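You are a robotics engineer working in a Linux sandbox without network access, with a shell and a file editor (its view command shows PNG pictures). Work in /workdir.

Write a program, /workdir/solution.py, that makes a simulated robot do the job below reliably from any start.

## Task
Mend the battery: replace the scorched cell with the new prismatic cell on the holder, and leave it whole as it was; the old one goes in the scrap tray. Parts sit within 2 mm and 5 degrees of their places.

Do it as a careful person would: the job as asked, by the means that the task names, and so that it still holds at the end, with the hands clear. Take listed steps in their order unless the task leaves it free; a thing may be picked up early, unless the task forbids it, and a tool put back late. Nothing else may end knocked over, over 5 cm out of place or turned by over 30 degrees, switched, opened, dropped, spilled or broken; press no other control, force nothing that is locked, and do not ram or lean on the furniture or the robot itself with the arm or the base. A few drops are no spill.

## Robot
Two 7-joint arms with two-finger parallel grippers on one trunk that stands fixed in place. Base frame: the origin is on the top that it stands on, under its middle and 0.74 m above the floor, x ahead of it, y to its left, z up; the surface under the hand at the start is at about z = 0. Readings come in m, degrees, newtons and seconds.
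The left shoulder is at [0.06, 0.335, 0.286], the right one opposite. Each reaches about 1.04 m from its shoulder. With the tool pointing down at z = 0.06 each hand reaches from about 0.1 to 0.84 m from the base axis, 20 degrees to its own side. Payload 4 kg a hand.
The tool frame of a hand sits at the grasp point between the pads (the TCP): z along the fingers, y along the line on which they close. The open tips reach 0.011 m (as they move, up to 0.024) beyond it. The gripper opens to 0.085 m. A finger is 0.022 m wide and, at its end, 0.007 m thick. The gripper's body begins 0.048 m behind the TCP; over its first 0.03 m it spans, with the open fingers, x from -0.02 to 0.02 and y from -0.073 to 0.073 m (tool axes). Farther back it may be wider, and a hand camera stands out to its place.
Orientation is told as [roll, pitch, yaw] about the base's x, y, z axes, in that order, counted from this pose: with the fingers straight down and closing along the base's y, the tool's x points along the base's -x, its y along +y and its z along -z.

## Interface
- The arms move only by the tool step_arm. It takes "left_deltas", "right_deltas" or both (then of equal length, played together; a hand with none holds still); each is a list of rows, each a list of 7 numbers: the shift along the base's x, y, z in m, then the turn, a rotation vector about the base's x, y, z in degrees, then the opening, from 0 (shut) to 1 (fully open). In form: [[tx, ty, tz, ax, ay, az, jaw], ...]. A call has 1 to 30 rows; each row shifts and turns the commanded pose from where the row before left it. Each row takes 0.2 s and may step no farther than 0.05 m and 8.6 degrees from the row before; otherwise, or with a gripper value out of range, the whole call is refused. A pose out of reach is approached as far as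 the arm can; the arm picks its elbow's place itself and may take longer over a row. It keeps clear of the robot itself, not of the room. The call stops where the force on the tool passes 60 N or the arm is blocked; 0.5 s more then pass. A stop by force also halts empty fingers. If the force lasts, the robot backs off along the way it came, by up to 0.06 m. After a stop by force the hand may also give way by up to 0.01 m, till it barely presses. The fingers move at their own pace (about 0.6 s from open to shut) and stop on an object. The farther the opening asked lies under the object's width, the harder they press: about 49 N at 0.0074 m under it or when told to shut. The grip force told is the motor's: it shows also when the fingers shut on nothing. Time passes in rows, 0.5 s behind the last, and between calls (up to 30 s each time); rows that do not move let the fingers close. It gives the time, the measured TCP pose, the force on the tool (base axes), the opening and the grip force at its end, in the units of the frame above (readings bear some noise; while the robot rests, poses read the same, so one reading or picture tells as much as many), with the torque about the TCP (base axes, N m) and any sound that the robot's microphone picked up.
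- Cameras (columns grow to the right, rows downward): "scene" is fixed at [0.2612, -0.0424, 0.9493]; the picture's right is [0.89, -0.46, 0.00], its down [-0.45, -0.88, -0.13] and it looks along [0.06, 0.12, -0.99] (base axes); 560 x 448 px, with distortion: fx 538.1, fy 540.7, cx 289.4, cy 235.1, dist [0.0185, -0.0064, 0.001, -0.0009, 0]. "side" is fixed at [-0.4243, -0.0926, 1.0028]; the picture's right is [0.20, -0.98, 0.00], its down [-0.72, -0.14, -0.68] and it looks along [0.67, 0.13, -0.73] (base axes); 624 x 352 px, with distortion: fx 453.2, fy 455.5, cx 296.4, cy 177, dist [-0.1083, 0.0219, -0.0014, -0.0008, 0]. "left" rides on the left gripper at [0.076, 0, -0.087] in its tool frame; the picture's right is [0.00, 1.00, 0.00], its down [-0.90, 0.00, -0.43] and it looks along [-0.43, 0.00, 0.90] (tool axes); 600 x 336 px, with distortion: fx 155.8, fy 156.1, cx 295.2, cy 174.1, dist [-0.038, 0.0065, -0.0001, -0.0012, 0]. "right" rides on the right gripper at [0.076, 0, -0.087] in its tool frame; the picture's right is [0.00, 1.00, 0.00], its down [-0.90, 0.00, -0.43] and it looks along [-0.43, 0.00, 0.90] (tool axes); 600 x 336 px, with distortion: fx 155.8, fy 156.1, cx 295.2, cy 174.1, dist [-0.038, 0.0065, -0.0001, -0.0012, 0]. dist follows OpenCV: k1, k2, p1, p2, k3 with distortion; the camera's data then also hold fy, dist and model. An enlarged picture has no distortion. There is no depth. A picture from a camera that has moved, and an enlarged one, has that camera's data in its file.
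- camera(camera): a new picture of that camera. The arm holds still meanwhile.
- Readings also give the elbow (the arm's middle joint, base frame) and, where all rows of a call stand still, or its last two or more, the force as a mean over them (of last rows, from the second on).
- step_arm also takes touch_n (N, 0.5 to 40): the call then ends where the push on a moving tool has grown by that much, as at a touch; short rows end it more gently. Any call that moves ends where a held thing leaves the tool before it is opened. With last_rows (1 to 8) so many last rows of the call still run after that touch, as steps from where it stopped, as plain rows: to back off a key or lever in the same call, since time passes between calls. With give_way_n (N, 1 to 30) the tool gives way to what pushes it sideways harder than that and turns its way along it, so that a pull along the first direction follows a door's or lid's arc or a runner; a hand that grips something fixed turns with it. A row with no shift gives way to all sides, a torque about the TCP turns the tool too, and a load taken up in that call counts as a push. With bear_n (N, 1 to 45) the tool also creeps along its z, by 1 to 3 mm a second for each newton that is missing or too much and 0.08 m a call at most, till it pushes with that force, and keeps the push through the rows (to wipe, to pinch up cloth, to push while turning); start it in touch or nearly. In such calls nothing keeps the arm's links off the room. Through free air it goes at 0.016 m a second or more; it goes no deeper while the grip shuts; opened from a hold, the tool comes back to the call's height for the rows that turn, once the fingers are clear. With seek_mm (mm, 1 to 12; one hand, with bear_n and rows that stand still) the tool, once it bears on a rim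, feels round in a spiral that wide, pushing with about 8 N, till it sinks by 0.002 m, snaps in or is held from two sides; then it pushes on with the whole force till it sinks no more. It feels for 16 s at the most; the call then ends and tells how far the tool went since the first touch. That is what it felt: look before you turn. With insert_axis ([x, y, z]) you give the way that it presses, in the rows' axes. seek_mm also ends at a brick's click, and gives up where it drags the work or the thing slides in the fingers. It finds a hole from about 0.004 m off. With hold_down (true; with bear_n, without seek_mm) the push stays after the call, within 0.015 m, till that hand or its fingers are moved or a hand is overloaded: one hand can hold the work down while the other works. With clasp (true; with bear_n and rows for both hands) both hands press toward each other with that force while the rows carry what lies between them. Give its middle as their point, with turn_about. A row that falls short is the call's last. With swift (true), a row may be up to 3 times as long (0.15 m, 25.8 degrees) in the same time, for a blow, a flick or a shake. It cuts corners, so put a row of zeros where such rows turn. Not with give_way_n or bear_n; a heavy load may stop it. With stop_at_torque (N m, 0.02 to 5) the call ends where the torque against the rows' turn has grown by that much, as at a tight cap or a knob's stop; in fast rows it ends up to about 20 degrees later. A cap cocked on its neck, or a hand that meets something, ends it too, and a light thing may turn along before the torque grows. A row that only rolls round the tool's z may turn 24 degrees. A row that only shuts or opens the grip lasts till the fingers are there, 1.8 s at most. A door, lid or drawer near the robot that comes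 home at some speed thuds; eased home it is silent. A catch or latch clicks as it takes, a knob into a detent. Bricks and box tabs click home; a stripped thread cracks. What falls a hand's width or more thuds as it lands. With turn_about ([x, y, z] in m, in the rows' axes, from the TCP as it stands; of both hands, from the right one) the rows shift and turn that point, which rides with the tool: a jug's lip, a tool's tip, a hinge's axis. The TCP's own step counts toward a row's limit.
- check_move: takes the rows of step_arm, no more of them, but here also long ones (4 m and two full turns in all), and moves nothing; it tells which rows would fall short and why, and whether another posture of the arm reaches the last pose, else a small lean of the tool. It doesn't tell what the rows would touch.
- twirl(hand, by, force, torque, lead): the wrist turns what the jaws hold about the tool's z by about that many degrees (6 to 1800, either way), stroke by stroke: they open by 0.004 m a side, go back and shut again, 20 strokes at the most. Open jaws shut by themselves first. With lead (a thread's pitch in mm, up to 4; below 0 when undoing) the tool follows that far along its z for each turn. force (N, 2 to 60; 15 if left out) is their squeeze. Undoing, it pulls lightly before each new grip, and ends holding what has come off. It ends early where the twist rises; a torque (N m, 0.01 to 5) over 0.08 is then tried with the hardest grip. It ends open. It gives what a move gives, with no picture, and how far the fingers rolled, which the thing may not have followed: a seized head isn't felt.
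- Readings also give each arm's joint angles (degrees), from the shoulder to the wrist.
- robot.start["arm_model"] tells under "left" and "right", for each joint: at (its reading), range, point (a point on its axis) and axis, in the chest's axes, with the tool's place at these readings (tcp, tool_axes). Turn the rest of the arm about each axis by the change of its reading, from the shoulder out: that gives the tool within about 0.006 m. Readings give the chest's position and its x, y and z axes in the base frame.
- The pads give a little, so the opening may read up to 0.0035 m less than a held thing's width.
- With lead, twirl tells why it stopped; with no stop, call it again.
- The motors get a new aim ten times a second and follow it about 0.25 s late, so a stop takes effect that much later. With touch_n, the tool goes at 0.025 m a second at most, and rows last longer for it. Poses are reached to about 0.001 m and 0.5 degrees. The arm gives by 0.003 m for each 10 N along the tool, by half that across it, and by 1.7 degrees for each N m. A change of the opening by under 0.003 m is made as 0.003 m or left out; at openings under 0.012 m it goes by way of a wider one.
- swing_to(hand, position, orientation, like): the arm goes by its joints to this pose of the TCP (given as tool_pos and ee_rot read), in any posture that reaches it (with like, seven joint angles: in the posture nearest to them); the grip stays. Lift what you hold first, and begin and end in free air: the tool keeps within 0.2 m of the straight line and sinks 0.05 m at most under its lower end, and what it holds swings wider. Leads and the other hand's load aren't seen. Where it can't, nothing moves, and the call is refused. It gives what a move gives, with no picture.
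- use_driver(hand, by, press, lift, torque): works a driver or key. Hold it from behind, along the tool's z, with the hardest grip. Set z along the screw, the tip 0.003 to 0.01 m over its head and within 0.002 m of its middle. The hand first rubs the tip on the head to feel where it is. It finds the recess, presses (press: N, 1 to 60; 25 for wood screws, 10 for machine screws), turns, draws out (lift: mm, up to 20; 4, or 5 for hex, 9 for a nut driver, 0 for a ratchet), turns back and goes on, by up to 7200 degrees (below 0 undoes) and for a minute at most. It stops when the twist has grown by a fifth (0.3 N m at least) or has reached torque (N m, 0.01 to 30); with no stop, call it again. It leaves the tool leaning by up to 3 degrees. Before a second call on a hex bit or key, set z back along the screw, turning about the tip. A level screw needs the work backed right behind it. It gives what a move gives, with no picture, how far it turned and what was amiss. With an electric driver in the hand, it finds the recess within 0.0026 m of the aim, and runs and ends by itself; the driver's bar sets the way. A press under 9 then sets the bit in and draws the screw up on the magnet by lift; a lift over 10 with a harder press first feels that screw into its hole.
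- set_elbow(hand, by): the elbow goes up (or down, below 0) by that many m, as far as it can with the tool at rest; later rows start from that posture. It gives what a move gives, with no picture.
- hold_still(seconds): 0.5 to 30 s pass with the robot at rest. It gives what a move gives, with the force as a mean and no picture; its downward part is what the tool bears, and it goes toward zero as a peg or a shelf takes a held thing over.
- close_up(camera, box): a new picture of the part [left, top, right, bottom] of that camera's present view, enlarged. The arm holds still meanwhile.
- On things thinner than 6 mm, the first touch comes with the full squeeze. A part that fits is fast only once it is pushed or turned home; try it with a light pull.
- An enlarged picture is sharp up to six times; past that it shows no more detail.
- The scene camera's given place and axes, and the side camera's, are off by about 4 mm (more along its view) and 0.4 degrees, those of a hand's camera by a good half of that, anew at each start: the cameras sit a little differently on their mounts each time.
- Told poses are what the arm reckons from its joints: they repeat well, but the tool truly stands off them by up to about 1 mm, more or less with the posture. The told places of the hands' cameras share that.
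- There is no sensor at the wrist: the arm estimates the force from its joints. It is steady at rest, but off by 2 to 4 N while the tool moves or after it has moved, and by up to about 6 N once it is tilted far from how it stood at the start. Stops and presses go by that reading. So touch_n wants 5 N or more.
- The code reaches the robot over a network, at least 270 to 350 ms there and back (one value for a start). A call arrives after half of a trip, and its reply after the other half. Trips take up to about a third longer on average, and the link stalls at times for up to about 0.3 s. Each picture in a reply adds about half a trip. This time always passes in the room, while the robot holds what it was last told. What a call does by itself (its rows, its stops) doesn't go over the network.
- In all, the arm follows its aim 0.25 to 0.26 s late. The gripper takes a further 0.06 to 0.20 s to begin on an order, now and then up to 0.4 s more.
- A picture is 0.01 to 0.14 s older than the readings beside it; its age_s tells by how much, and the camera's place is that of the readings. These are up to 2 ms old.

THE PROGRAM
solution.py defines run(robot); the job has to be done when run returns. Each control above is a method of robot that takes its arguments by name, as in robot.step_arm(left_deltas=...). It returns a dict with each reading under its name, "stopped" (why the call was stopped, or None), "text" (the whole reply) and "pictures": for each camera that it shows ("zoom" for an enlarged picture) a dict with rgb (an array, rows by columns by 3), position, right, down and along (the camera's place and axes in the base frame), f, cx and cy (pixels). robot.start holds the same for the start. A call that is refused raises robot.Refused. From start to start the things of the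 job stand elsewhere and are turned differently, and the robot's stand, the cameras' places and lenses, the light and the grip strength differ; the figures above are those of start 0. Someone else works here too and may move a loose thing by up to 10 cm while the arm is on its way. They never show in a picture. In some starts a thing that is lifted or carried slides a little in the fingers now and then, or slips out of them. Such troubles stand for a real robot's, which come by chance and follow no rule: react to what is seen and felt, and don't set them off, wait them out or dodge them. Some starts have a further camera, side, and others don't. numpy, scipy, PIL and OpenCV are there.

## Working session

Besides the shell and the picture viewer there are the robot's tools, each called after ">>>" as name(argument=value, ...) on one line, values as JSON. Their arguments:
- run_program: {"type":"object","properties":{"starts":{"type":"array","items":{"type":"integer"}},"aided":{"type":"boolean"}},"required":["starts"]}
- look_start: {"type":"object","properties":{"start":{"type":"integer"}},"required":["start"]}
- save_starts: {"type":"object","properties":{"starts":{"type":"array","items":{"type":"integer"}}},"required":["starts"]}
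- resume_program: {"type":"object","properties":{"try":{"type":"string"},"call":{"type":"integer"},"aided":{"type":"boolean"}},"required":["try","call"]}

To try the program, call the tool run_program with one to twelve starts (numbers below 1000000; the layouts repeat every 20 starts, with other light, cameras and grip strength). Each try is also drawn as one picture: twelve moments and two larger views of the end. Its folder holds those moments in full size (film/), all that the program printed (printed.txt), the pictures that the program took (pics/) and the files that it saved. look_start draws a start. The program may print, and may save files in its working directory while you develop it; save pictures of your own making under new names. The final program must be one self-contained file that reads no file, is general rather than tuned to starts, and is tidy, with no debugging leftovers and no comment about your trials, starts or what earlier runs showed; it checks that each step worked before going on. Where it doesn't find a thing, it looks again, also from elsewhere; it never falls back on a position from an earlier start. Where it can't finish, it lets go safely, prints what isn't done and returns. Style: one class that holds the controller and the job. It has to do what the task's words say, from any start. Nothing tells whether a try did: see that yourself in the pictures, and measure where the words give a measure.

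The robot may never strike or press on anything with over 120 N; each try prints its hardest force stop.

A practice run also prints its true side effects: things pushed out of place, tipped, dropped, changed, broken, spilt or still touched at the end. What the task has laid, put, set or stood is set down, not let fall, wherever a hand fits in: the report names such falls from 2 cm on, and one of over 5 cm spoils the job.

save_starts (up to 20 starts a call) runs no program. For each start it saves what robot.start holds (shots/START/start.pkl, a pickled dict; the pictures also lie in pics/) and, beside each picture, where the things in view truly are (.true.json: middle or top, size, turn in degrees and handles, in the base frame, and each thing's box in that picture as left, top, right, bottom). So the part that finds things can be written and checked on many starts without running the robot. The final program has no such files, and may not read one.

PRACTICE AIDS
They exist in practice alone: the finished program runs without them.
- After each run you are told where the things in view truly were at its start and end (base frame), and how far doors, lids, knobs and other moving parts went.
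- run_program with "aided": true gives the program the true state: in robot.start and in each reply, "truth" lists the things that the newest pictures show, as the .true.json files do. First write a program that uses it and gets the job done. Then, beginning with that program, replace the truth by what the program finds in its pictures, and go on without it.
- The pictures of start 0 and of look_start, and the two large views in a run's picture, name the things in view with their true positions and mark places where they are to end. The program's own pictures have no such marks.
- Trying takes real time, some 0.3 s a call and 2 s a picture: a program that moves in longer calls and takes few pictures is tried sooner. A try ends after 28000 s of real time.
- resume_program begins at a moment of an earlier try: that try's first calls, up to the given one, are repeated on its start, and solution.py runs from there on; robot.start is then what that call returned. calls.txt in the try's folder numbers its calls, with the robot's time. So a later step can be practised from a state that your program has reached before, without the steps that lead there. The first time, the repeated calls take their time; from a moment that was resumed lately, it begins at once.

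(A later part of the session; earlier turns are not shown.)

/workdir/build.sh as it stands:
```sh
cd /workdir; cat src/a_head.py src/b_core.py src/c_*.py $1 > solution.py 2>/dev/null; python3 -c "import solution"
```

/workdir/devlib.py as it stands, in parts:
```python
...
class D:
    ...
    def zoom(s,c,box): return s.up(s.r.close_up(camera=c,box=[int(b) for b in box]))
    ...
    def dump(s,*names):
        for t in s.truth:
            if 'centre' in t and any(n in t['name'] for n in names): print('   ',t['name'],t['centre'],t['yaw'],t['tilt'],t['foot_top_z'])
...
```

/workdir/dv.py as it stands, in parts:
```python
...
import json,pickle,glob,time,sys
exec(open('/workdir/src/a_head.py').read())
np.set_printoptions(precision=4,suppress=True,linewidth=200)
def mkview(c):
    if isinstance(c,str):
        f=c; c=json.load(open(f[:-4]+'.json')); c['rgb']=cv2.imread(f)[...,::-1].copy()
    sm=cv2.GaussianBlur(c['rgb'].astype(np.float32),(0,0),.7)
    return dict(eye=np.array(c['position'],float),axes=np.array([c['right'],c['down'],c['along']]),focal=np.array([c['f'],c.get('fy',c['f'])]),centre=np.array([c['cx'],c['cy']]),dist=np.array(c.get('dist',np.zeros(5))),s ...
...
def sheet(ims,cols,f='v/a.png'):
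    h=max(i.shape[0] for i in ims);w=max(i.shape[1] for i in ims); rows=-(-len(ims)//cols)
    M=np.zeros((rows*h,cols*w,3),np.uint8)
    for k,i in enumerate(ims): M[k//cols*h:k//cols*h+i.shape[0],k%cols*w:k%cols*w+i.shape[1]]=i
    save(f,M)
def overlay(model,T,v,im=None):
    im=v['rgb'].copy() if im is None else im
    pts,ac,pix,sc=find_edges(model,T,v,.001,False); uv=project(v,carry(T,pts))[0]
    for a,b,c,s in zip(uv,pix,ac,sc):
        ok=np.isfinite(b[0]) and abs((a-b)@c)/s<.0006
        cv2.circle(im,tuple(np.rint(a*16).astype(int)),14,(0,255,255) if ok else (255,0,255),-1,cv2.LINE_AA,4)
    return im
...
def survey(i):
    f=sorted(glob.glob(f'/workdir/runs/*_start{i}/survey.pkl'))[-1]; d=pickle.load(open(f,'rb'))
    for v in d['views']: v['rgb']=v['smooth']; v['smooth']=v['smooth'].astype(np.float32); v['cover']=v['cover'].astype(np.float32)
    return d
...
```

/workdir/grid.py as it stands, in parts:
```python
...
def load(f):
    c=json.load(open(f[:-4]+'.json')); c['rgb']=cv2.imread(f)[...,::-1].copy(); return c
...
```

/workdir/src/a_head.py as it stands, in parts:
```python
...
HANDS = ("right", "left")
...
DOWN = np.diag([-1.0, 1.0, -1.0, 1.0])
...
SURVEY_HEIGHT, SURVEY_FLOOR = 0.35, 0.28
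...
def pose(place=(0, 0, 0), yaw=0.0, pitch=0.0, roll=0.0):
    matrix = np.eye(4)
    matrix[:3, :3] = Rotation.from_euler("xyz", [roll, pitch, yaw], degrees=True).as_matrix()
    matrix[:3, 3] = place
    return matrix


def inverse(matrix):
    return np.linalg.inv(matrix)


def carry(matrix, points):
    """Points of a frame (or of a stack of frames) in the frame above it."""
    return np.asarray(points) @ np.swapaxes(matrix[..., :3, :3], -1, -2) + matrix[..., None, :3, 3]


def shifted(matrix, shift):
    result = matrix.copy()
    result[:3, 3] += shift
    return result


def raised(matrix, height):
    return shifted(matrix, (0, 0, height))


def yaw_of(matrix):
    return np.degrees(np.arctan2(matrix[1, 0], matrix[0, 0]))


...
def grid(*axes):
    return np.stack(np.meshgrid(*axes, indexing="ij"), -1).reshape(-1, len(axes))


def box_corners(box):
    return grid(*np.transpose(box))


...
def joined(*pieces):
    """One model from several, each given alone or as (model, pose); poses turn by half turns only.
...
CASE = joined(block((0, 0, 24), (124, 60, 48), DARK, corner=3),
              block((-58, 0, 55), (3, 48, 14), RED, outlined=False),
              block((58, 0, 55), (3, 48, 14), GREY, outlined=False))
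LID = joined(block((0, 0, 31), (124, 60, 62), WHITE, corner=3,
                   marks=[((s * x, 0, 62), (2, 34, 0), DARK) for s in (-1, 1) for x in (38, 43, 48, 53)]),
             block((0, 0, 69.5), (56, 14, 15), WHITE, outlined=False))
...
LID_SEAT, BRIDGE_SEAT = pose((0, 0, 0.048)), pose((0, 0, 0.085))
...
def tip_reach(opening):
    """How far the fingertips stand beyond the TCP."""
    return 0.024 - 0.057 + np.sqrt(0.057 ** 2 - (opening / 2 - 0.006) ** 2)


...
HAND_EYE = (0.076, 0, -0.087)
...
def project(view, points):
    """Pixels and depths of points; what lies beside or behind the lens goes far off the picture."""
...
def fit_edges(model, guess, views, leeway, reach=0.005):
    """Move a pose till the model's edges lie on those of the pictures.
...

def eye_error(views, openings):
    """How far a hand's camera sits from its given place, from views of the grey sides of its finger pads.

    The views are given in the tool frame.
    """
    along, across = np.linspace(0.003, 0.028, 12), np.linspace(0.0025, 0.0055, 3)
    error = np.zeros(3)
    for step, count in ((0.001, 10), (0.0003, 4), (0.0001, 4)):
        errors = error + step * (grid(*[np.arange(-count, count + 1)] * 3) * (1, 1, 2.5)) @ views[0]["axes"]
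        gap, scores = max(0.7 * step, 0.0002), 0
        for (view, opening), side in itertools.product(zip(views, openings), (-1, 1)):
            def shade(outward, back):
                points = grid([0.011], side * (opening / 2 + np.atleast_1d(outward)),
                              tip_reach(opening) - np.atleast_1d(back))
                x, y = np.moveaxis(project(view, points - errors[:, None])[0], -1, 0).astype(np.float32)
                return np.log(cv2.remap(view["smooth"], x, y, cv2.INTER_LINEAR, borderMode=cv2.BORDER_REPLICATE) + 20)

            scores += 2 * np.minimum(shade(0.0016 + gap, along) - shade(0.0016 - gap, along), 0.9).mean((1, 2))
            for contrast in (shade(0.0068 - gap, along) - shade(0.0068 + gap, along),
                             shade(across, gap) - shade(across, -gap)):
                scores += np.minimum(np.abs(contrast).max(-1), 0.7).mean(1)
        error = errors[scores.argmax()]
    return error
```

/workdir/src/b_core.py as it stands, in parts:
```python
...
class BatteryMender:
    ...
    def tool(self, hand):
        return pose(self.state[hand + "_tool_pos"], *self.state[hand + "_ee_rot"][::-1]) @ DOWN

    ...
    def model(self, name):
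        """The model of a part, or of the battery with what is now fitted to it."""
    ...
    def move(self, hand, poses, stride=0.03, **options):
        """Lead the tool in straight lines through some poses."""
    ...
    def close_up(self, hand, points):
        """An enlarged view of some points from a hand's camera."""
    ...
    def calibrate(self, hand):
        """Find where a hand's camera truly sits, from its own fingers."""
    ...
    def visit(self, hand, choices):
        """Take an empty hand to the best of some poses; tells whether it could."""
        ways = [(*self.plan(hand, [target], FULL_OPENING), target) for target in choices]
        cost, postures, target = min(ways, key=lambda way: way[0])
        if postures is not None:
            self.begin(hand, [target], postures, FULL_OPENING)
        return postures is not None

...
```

```bash
cd /workdir; cat > e.py <<'E'

import pickle,time
def run(robot):
    m=BatteryMender(robot); out={}
    t=[t for t in robot.start['truth'] if t['name']=='battery case'][0]; B=pose((*t['centre'][:2],0),t['yaw'])
    for hand in HANDS:
        now=m.tool(hand); sh=m.arms[hand]['points'][1]
        m.move(hand,[shifted(now,(*(0.08*(sh-now[:3,3]))[:2],max(SURVEY_HEIGHT-now[2,3],0)))])
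        m.calibrate(hand); print(hand,m.eyes[hand][0]-HAND_EYE)
    m.room_distance=lambda p:np.maximum(p[...,2]-SURVEY_FLOOR,0.44-p[...,0])
    m.things['battery']=B
    for hand in HANDS:
        out[hand]=[]
        for x,z,yaw in((-.02,.15,0),(-.04,.25,0),(-.02,.15,90),(-.02,.15,180),(-.04,.25,180),(-.02,.15,270)):
            if m.visit(hand,[B@pose(yaw=yaw)@pose((-x,0,z))@DOWN]):
                m.move(hand,[m.tool(hand)])
                v=m.close_up(hand,carry(B,box_corners(m.model('battery')['bounds']+[[-.01],[.01]])))
                v['smooth']=v['smooth'].astype(np.uint8); v['tool']=m.tool(hand); v['told']=m.state['pictures']['zoom']['position']; out[hand].append(v)
        m.move(hand,[raised(m.tool(hand),.3-m.tool(hand)[2,3])])
    pickle.dump(dict(views=out,eyes=m.eyes,B=B),open('cal.pkl','wb'))
E
sh build.sh e.py
```

```text
(no output)
```

>>> run_program(starts=[9,14], aided=true)

```text
start 9: the program ran to its end; ended at 146 s after 73 calls; force stops 0; side effects: none; picture: runs/015_start9/film.png
truly, at the start (base frame, m): battery case middle [0.229, -0.061, 0.031], turned -97.0 degrees; prismatic cell middle [0.232, -0.213, 0.044], turned -37.0 degrees; battery case lid middle [0.229, -0.061, 0.087], turned -97.0 degrees; scrap tray top [0.3, 0.12, 0.004], turned -90.0 degrees; leaflet middle [0.53, -0.248, 0.133], turned -89.0 degrees; holder middle [0.28, -0.37, 0.011], turned -90.0 degrees; scrap tray middle [0.3, 0.12, 0.015], turned -90.0 degrees; seal bin middle [0.61, -0.68, 0.025], turned -90.0 degrees; tag bin middle [0.61, 0.38, 0.025], turned -90.0 degrees
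truly, at the end (base frame, m): battery case middle [0.229, -0.061, 0.031], turned -97.0 degrees; prismatic cell middle [0.232, -0.213, 0.044], turned -37.0 degrees; battery case lid middle [0.229, -0.061, 0.087], turned -97.0 degrees; scrap tray top [0.3, 0.12, 0.004], turned -90.0 degrees; holder middle [0.28, -0.37, 0.011], turned -90.0 degrees; scrap tray middle [0.3, 0.12, 0.015], turned -90.0 degrees; leaflet middle [0.53, -0.248, 0.133], turned -89.0 degrees; seal bin middle [0.61, -0.68, 0.025], turned -90.0 degrees
right [-0.00585161  0.0021834   0.00995395]
left [-0.00291238  0.00089646  0.00194027]

start 14: the program ran to its end; ended at 123 s after 63 calls; force stops 0; side effects: none; picture: runs/015_start14/film.png
truly, at the start (base frame, m): battery case middle [0.241, 0.092, 0.031], turned 154.0 degrees; prismatic cell middle [0.096, 0.013, 0.044], turned 142.0 degrees; battery case lid middle [0.241, 0.092, 0.087], turned 154.0 degrees; scrap tray top [0.509, 0.156, 0.004], turned -135.0 degrees; leaflet middle [0.585, -0.142, 0.133], turned -136.0 degrees; scrap tray middle [0.509, 0.156, 0.015], turned -135.0 degrees; holder middle [0.148, -0.177, 0.011], turned -135.0 degrees
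truly, at the end (base frame, m): battery case middle [0.241, 0.092, 0.031], turned 154.0 degrees; prismatic cell middle [0.096, 0.013, 0.044], turned 142.0 degrees; battery case lid middle [0.241, 0.092, 0.087], turned 154.0 degrees; scrap tray top [0.509, 0.156, 0.004], turned -135.0 degrees; leaflet middle [0.585, -0.142, 0.133], turned -136.0 degrees; scrap tray middle [0.509, 0.156, 0.015], turned -135.0 degrees; holder middle [0.148, -0.177, 0.011], turned -135.0 degrees
right [-0.00169296 -0.00061077  0.00750083]
left [-0.00154831  0.00298587  0.01255733]
```

```bash
cd /workdir; cat > t.py <<'E'
from dv import *
BAT=joined(CASE,(LID,LID_SEAT)); ims=[]
for i in (9,14):
    d=pickle.load(open(f'runs/015_start{i}/cal.pkl','rb')); B=d['B']
    for h in HANDS:
        print(i,h,(d['eyes'][h][0]-HAND_EYE)*1000)
        for v in d['views'][h]:
            v['rgb']=v['smooth']; v['smooth']=v['smooth'].astype(np.float32)
            F,sh=fit_edges(BAT,B,[v],(.01,.01,.01,.1,.1,5),.008)
            F,sh=fit_edges(BAT,F,[v],(.01,.01,.01,.1,.1,5))
            print('  z%.2f'%v['tool'][2,3],'yaw %4.0f'%yaw_of(v['tool']@DOWN),'err',((F-B)[:3,3]*1000).round(1),'in tool',(v['tool'][:3,:3].T@(F-B)[:3,3]*1000).round(1),'%.2f %.2f'%(yaw_of(F)-yaw_of(B),sh),'told',((carry(inverse(v['tool']),[v['told']])[0]-HAND_EYE)*1000).round(1))
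            if h=='right': ims.append(overlay(BAT,F,v))
sheet(ims[:9],3)
E
python3 t.py
```

```text
9 right [-5.8516  2.1834  9.9539]
  z0.15 yaw  -97 err [-0.5  0.1 -4.7] in tool [ 0.  -0.5  4.7] -0.13 0.72 told [-0.4  0.4 -0.8]
  z0.25 yaw  -97 err [-0.7  0.3 -4.4] in tool [ 0.2 -0.8  4.4] -0.08 0.76 told [-0.5  0.4 -0.5]
  z0.15 yaw   -7 err [-0.9 -0.6 -4.1] in tool [ 0.8 -0.7  4.1] -0.14 0.99 told [-0.6 -0.1 -0.9]
  z0.15 yaw   83 err [-0.8 -0.6 -4.6] in tool [0.6 0.7 4.6] -0.02 0.72 told [-0.2 -0.7 -0.7]
  z0.25 yaw   83 err [-0.5 -0.5 -4.2] in tool [0.6 0.5 4.2] -0.00 0.77 told [-0.2 -0.6 -0.5]
  z0.15 yaw  173 err [ 0.1 -0.3 -4.2] in tool [0.1 0.2 4.2] -0.01 1.00 told [-0.1  0.3 -0.8]
9 left [-2.9124  0.8965  1.9403]
  z0.15 yaw  -97 err [-0.5 -0.1 -4.1] in tool [-0.2 -0.5  4.1] 0.23 0.83 told [-0.7 -0.1 -0.8]
  z0.25 yaw  -97 err [-0.4  0.2 -3.8] in tool [ 0.1 -0.4  3.8] 0.20 0.97 told [-0.7 -0.3 -0.7]
  z0.15 yaw   -7 err [-0.9 -0.4 -3.5] in tool [ 0.8 -0.5  3.5] 0.26 0.99 told [-0.1 -0.3 -0.8]
  z0.15 yaw   83 err [-0.1 -0.4 -4.1] in tool [0.3 0.1 4.1] 0.27 0.87 told [ 0.3  0.1 -0.8]
  z0.25 yaw   83 err [ 0.3 -0.5 -4. ] in tool [ 0.5 -0.3  4. ] 0.29 0.97 told [ 0.1  0.2 -1.1]
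  z0.15 yaw  173 err [ 0.3 -0.2 -3.6] in tool [0.3 0.2 3.7] 0.23 1.00 told [-0.5  0.4 -0.8]
14 right [-1.693  -0.6108  7.5008]
  z0.15 yaw  154 err [ 0.2  0.9 -4.4] in tool [-0.2 -0.9  4.4] 0.28 0.74 told [-0.2  0.7 -0.7]
  z0.25 yaw  154 err [ 0.4  1.  -4.1] in tool [-0.1 -1.1  4.1] 0.31 0.84 told [-0.4  0.7 -0.9]
  z0.15 yaw -116 err [ 0.   1.1 -3.8] in tool [ 1.  -0.5  3.8] 0.51 0.99 told [-0.8  0.1 -0.6]
  z0.15 yaw  -26 err [-0.2  0.4 -4.2] in tool [0.4 0.3 4.2] 0.31 0.78 told [-0.6 -0.5 -0.5]
  z0.25 yaw  -26 err [-0.6  0.2 -4.2] in tool [ 0.6 -0.   4.2] 0.32 0.83 told [-0.5 -0.5 -0.8]
  z0.15 yaw   64 err [ 0.  -0.  -3.9] in tool [ 0.  -0.   3.9] 0.33 1.00 told [ 0.1 -0.  -0.7]
14 left [-1.5483  2.9859 12.5573]
  z0.15 yaw  154 err [ 0.1  0.5 -9.9] in tool [-0.1 -0.4  9.9] 0.21 0.71 told [-0.6 -0.2 -0.8]
  z0.25 yaw  154 err [ 0.1  1.2 -9.7] in tool [-0.5 -1.1  9.7] 0.21 0.68 told [-0.6 -0.1 -0.9]
  z0.15 yaw -116 err [-0.2  0.5 -9.8] in tool [ 0.3 -0.5  9.8] 0.39 1.00 told [-0.1 -0.6 -0.8]
  z0.15 yaw  -26 err [-0.3 -0.  -9.9] in tool [ 0.3 -0.1  9.9] 0.34 0.70 told [ 0.2 -0.1 -0.8]
  z0.25 yaw  -26 err [-0.3 -0.7 -9.9] in tool [-0.  -0.7  9.9] 0.32 0.68 told [ 0.2 -0.1 -1. ]
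  z0.15 yaw   64 err [ 0.1 -0.1 -9.8] in tool [ 0.1 -0.2  9.8] 0.40 1.00 told [-0.3  0.5 -1. ]
```

View /workdir/v/a.png

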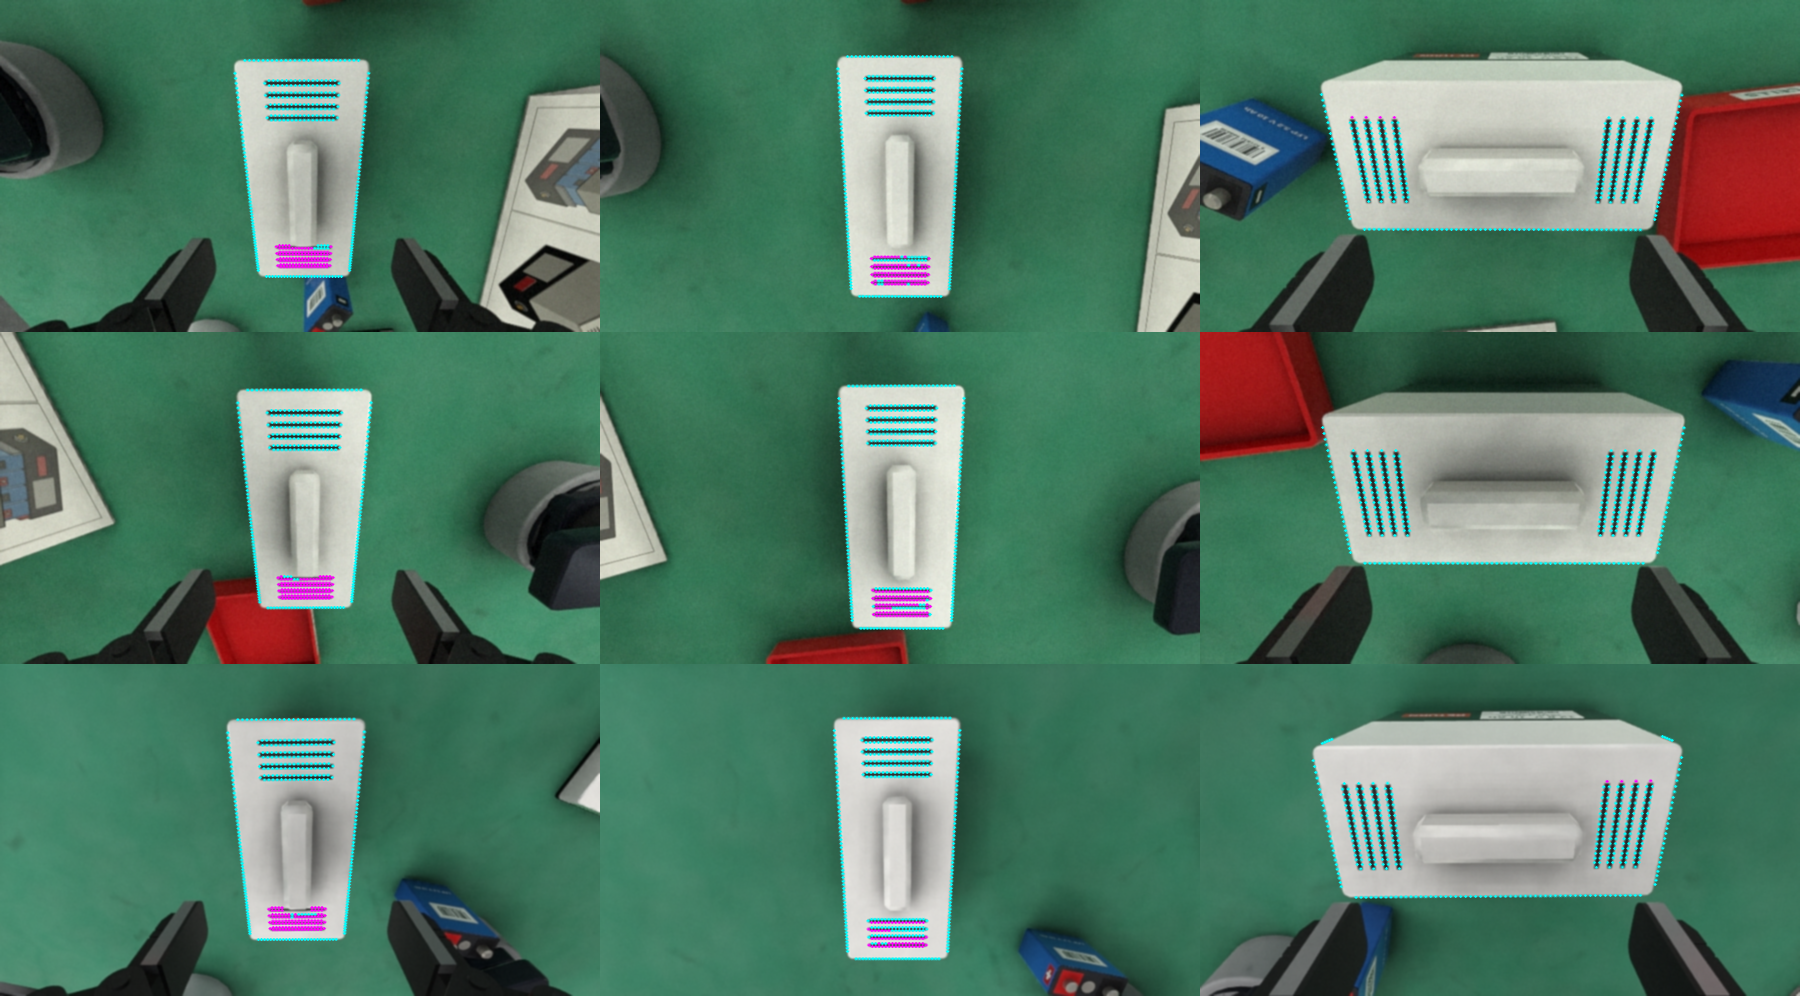

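```bash
cd /workdir; python3 - <<'E'
s=open('src/a_head.py').read()
a=s.index("def eye_error")
s=s[:a]+'''def eye_error(views, openings):
    """How far a hand's camera sits from its given place, from the grey sides of its finger pads.

    The views are given in the tool frame.  The long edges of the pads tell the error across the
    fingers, their ends the error along them.
    """
    def contrasts(errors, outward, back, gap):
        """The change of colour across points of the pads' sides, for each of the errors."""
        result = []
        for (view, opening), side in itertools.product(zip(views, openings), (-1, 1)):
            points = grid([0.011], opening / 2 + np.array(outward), tip_reach(opening) - np.array(back))
            shades = []
            for shift in (np.array(gap), -np.array(gap)):
                pixels = project(view, (points + shift) * (1, side, 1) - errors[:, None])[0].astype(np.float32)
                shades.append(cv2.remap(view["smooth"], pixels, None, cv2.INTER_LINEAR, None, cv2.BORDER_REPLICATE))
            result.append(np.log((shades[0] + 20) / (shades[1] + 20)))
        return np.concatenate(result, 1)

    def strength(changes):
        return np.minimum(np.abs(changes).max(-1), 0.6).mean(1)

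    error, along = np.zeros(3), np.linspace(0.013, 0.027, 8)
    for step, gap in ((0.0004, 0.0004), (0.00005, 0.0002)):
        errors = error + step * grid(np.arange(-30, 31), np.arange(-25, 26), [0])
        inner = np.minimum(contrasts(errors, [0.0016], along, (0, gap, 0)), 0.9).mean((1, 2))
        error = errors[(2 * inner + strength(contrasts(errors, [0.0068], along, (0, gap, 0)))).argmax()]
    errors = error + grid([0], [0], np.arange(-0.014, 0.014, 0.0001))
    tips = strength(contrasts(errors, [0.0008, 0.0025, 0.004, 0.0055], [0.004], (0, 0, 0.0004)))
    return errors[tips.argmax()]
'''
open('src/a_head.py','w').write(s)
E
cat > t.py <<'E'
from dv import *
AX=np.array([[0,1,0],[-.9030,0,-.4296],[-.4296,0,.9030]]); ims=[]
for i in range(20):
    fs=sorted(glob.glob(f'runs/01[34]_start{i}/pics/*zoom.png')); d=survey(i); o=[]
    for k,h in enumerate(HANDS):
        vs=[dict(mkview(f),eye=np.array(HAND_EYE),axes=d['eyes'][h][1]) for f in fs[2*k:2*k+2]]
        t=time.time(); e=eye_error(vs,[.0426,.0851]); t=time.time()-t
        o.append('%s old %s single %s'%((e*1000).round(1),((d['eyes'][h][0]-HAND_EYE)*1000-(0,0,4)).round(1),[round(eye_error([v],[p])[2]*1000,1).item() for v,p in zip(vs,(.0426,.0851))]))
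        if (i,h) in((14,'left'),(10,'right'),(5,'left')): ims+=[v['rgb'] for v in vs]
    print(i,*o,round(t,2))
sheet(ims,2)
E
python3 t.py
```

```text
0 [-1.  -2.3 -2. ] old [-0.8 -2.3 -2.1] single [-1.9, -2.0] [-1.2  0.6 -0.4] old [-1.1  0.6 -0.7] single [-0.2, -0.4] 0.05
1 [ 3.  -2.4 -6.1] old [ 2.9 -2.4 -5.9] single [-6.6, -5.9] [ 1.   1.5 -2.3] old [ 0.9  1.4 -1.9] single [-1.6, -2.6] 0.06
2 [ 1.5 -2.4  0.3] old [ 1.4 -2.4  0.3] single [-0.0, -0.0] [ 0.5 -1.  -3.1] old [ 0.3 -1.  -3. ] single [-2.9, -3.2] 0.06
3 [ 2.7  3.4 -3.4] old [ 2.3  3.3 -2.9] single [-4.2, -3.0] [-1.   3.9 -3.7] old [-1.2  3.9 -3.4] single [-3.1, -4.3] 0.05
4 [-1.   1.8 -2.2] old [-1.2  1.8 -1.8] single [-2.7, -1.8] [-1.8  2.8  1.2] old [-1.8  2.7  1. ] single [1.7, 1.1] 0.06
5 [-3.1 -1.4  4.9] old [-3.3 -1.4  5.2] single [5.0, 4.8] [-3.5 -0.6 -0.3] old [-3.3 -0.6  5. ] single [0.1, -0.7] 0.05
6 [-0.6 -1.9 -1.4] old [-0.8 -1.9 -1.3] single [-2.2, -0.9] [-2.4 -0.8 -1.9] old [-2.3 -0.8 -2. ] single [-2.6, -1.4] 0.05
7 [ 0.2  1.7 -1.1] old [0.3 1.7 2.8] single [-1.3, -1.1] [-0.4  0.8 -1.9] old [-0.6  0.8 -1.2] single [-5.5, -1.9] 0.05
8 [-0.5 -0.2 -3.8] old [-0.5 -0.2 -3.7] single [-4.3, -3.6] [-2.1  3.  -2.5] old [-1.8  3.  -2.9] single [-2.3, -2.7] 0.06
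9 [-5.5  2.3  5.4] old [-5.9  2.2  6. ] single [4.8, 5.7] [-2.8  0.8 -2.1] old [-2.9  0.8 -2.1] single [-2.7, -2.0] 0.05
10 [ 1.8 -2.4  1. ] old [ 1.6 -2.4  5.6] single [0.1, 1.3] [ 1.6  0.6 -0.4] old [ 1.8  0.6 -0.6] single [-0.3, -0.6] 0.05
11 [ 0.9 -1.4  1. ] old [ 1.2 -1.4  0.5] single [0.7, 1.1] [ 1.5  1.3 -3.5] old [1.2 1.3 3. ] single [-3.3, -3.4] 0.05
12 [-3.8 -0.9  0.5] old [-4.2 -0.9  1.2] single [-0.4, 1.0] [-1.9 -0.2 -3.7] old [-2.1 -0.2 -3.3] single [-3.7, -3.7] 0.05
13 [-0.6  1.1 -0.8] old [-0.7  1.1 -1. ] single [-1.0, -0.3] [-0.3  1.  -0.1] old [-0.1  0.9 -0.5] single [-0.1, -0.0] 0.05
14 [-1.6 -0.6  3.1] old [-1.7 -0.6  3.5] single [3.1, 3.2] [-1.5  3.   2.7] old [-1.5  3.   8.6] single [2.8, 2.7] 0.05
15 [-1.1  0.5 -1.9] old [-1.3  0.5 -1.8] single [-1.9, -1.7] [-3.7 -1.8  0.8] old [-3.6 -1.7  0.6] single [0.7, 0.8] 0.05
16 [ 1.6 -0.2 -2.6] old [ 1.6 -0.1 -2.4] single [-1.9, -2.9] [-1.1 -0.2 -2.8] old [-1.4 -0.2 -2.5] single [-2.9, -2.6] 0.05
17 [-3.   0.5  0.1] old [-3.1  0.5  0.1] single [0.3, -0.2] [-1.8  0.7 -2.5] old [-1.9  0.7 -2.7] single [-2.2, -3.0] 0.05
18 [-2.4  0.4 -0. ] old [-2.3  0.4 -0.4] single [-0.2, -0.3] [-2.1  1.   0.8] old [-2.2  1.   1.1] single [0.5, 0.9] 0.05
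19 [ 3.2 -0.  -2. ] old [ 3.  -0.  -1.7] single [-1.8, -2.1] [ 2.5  2.2 -3.7] old [2.7 2.2 2.3] single [-3.5, -4.2] 0.05
```

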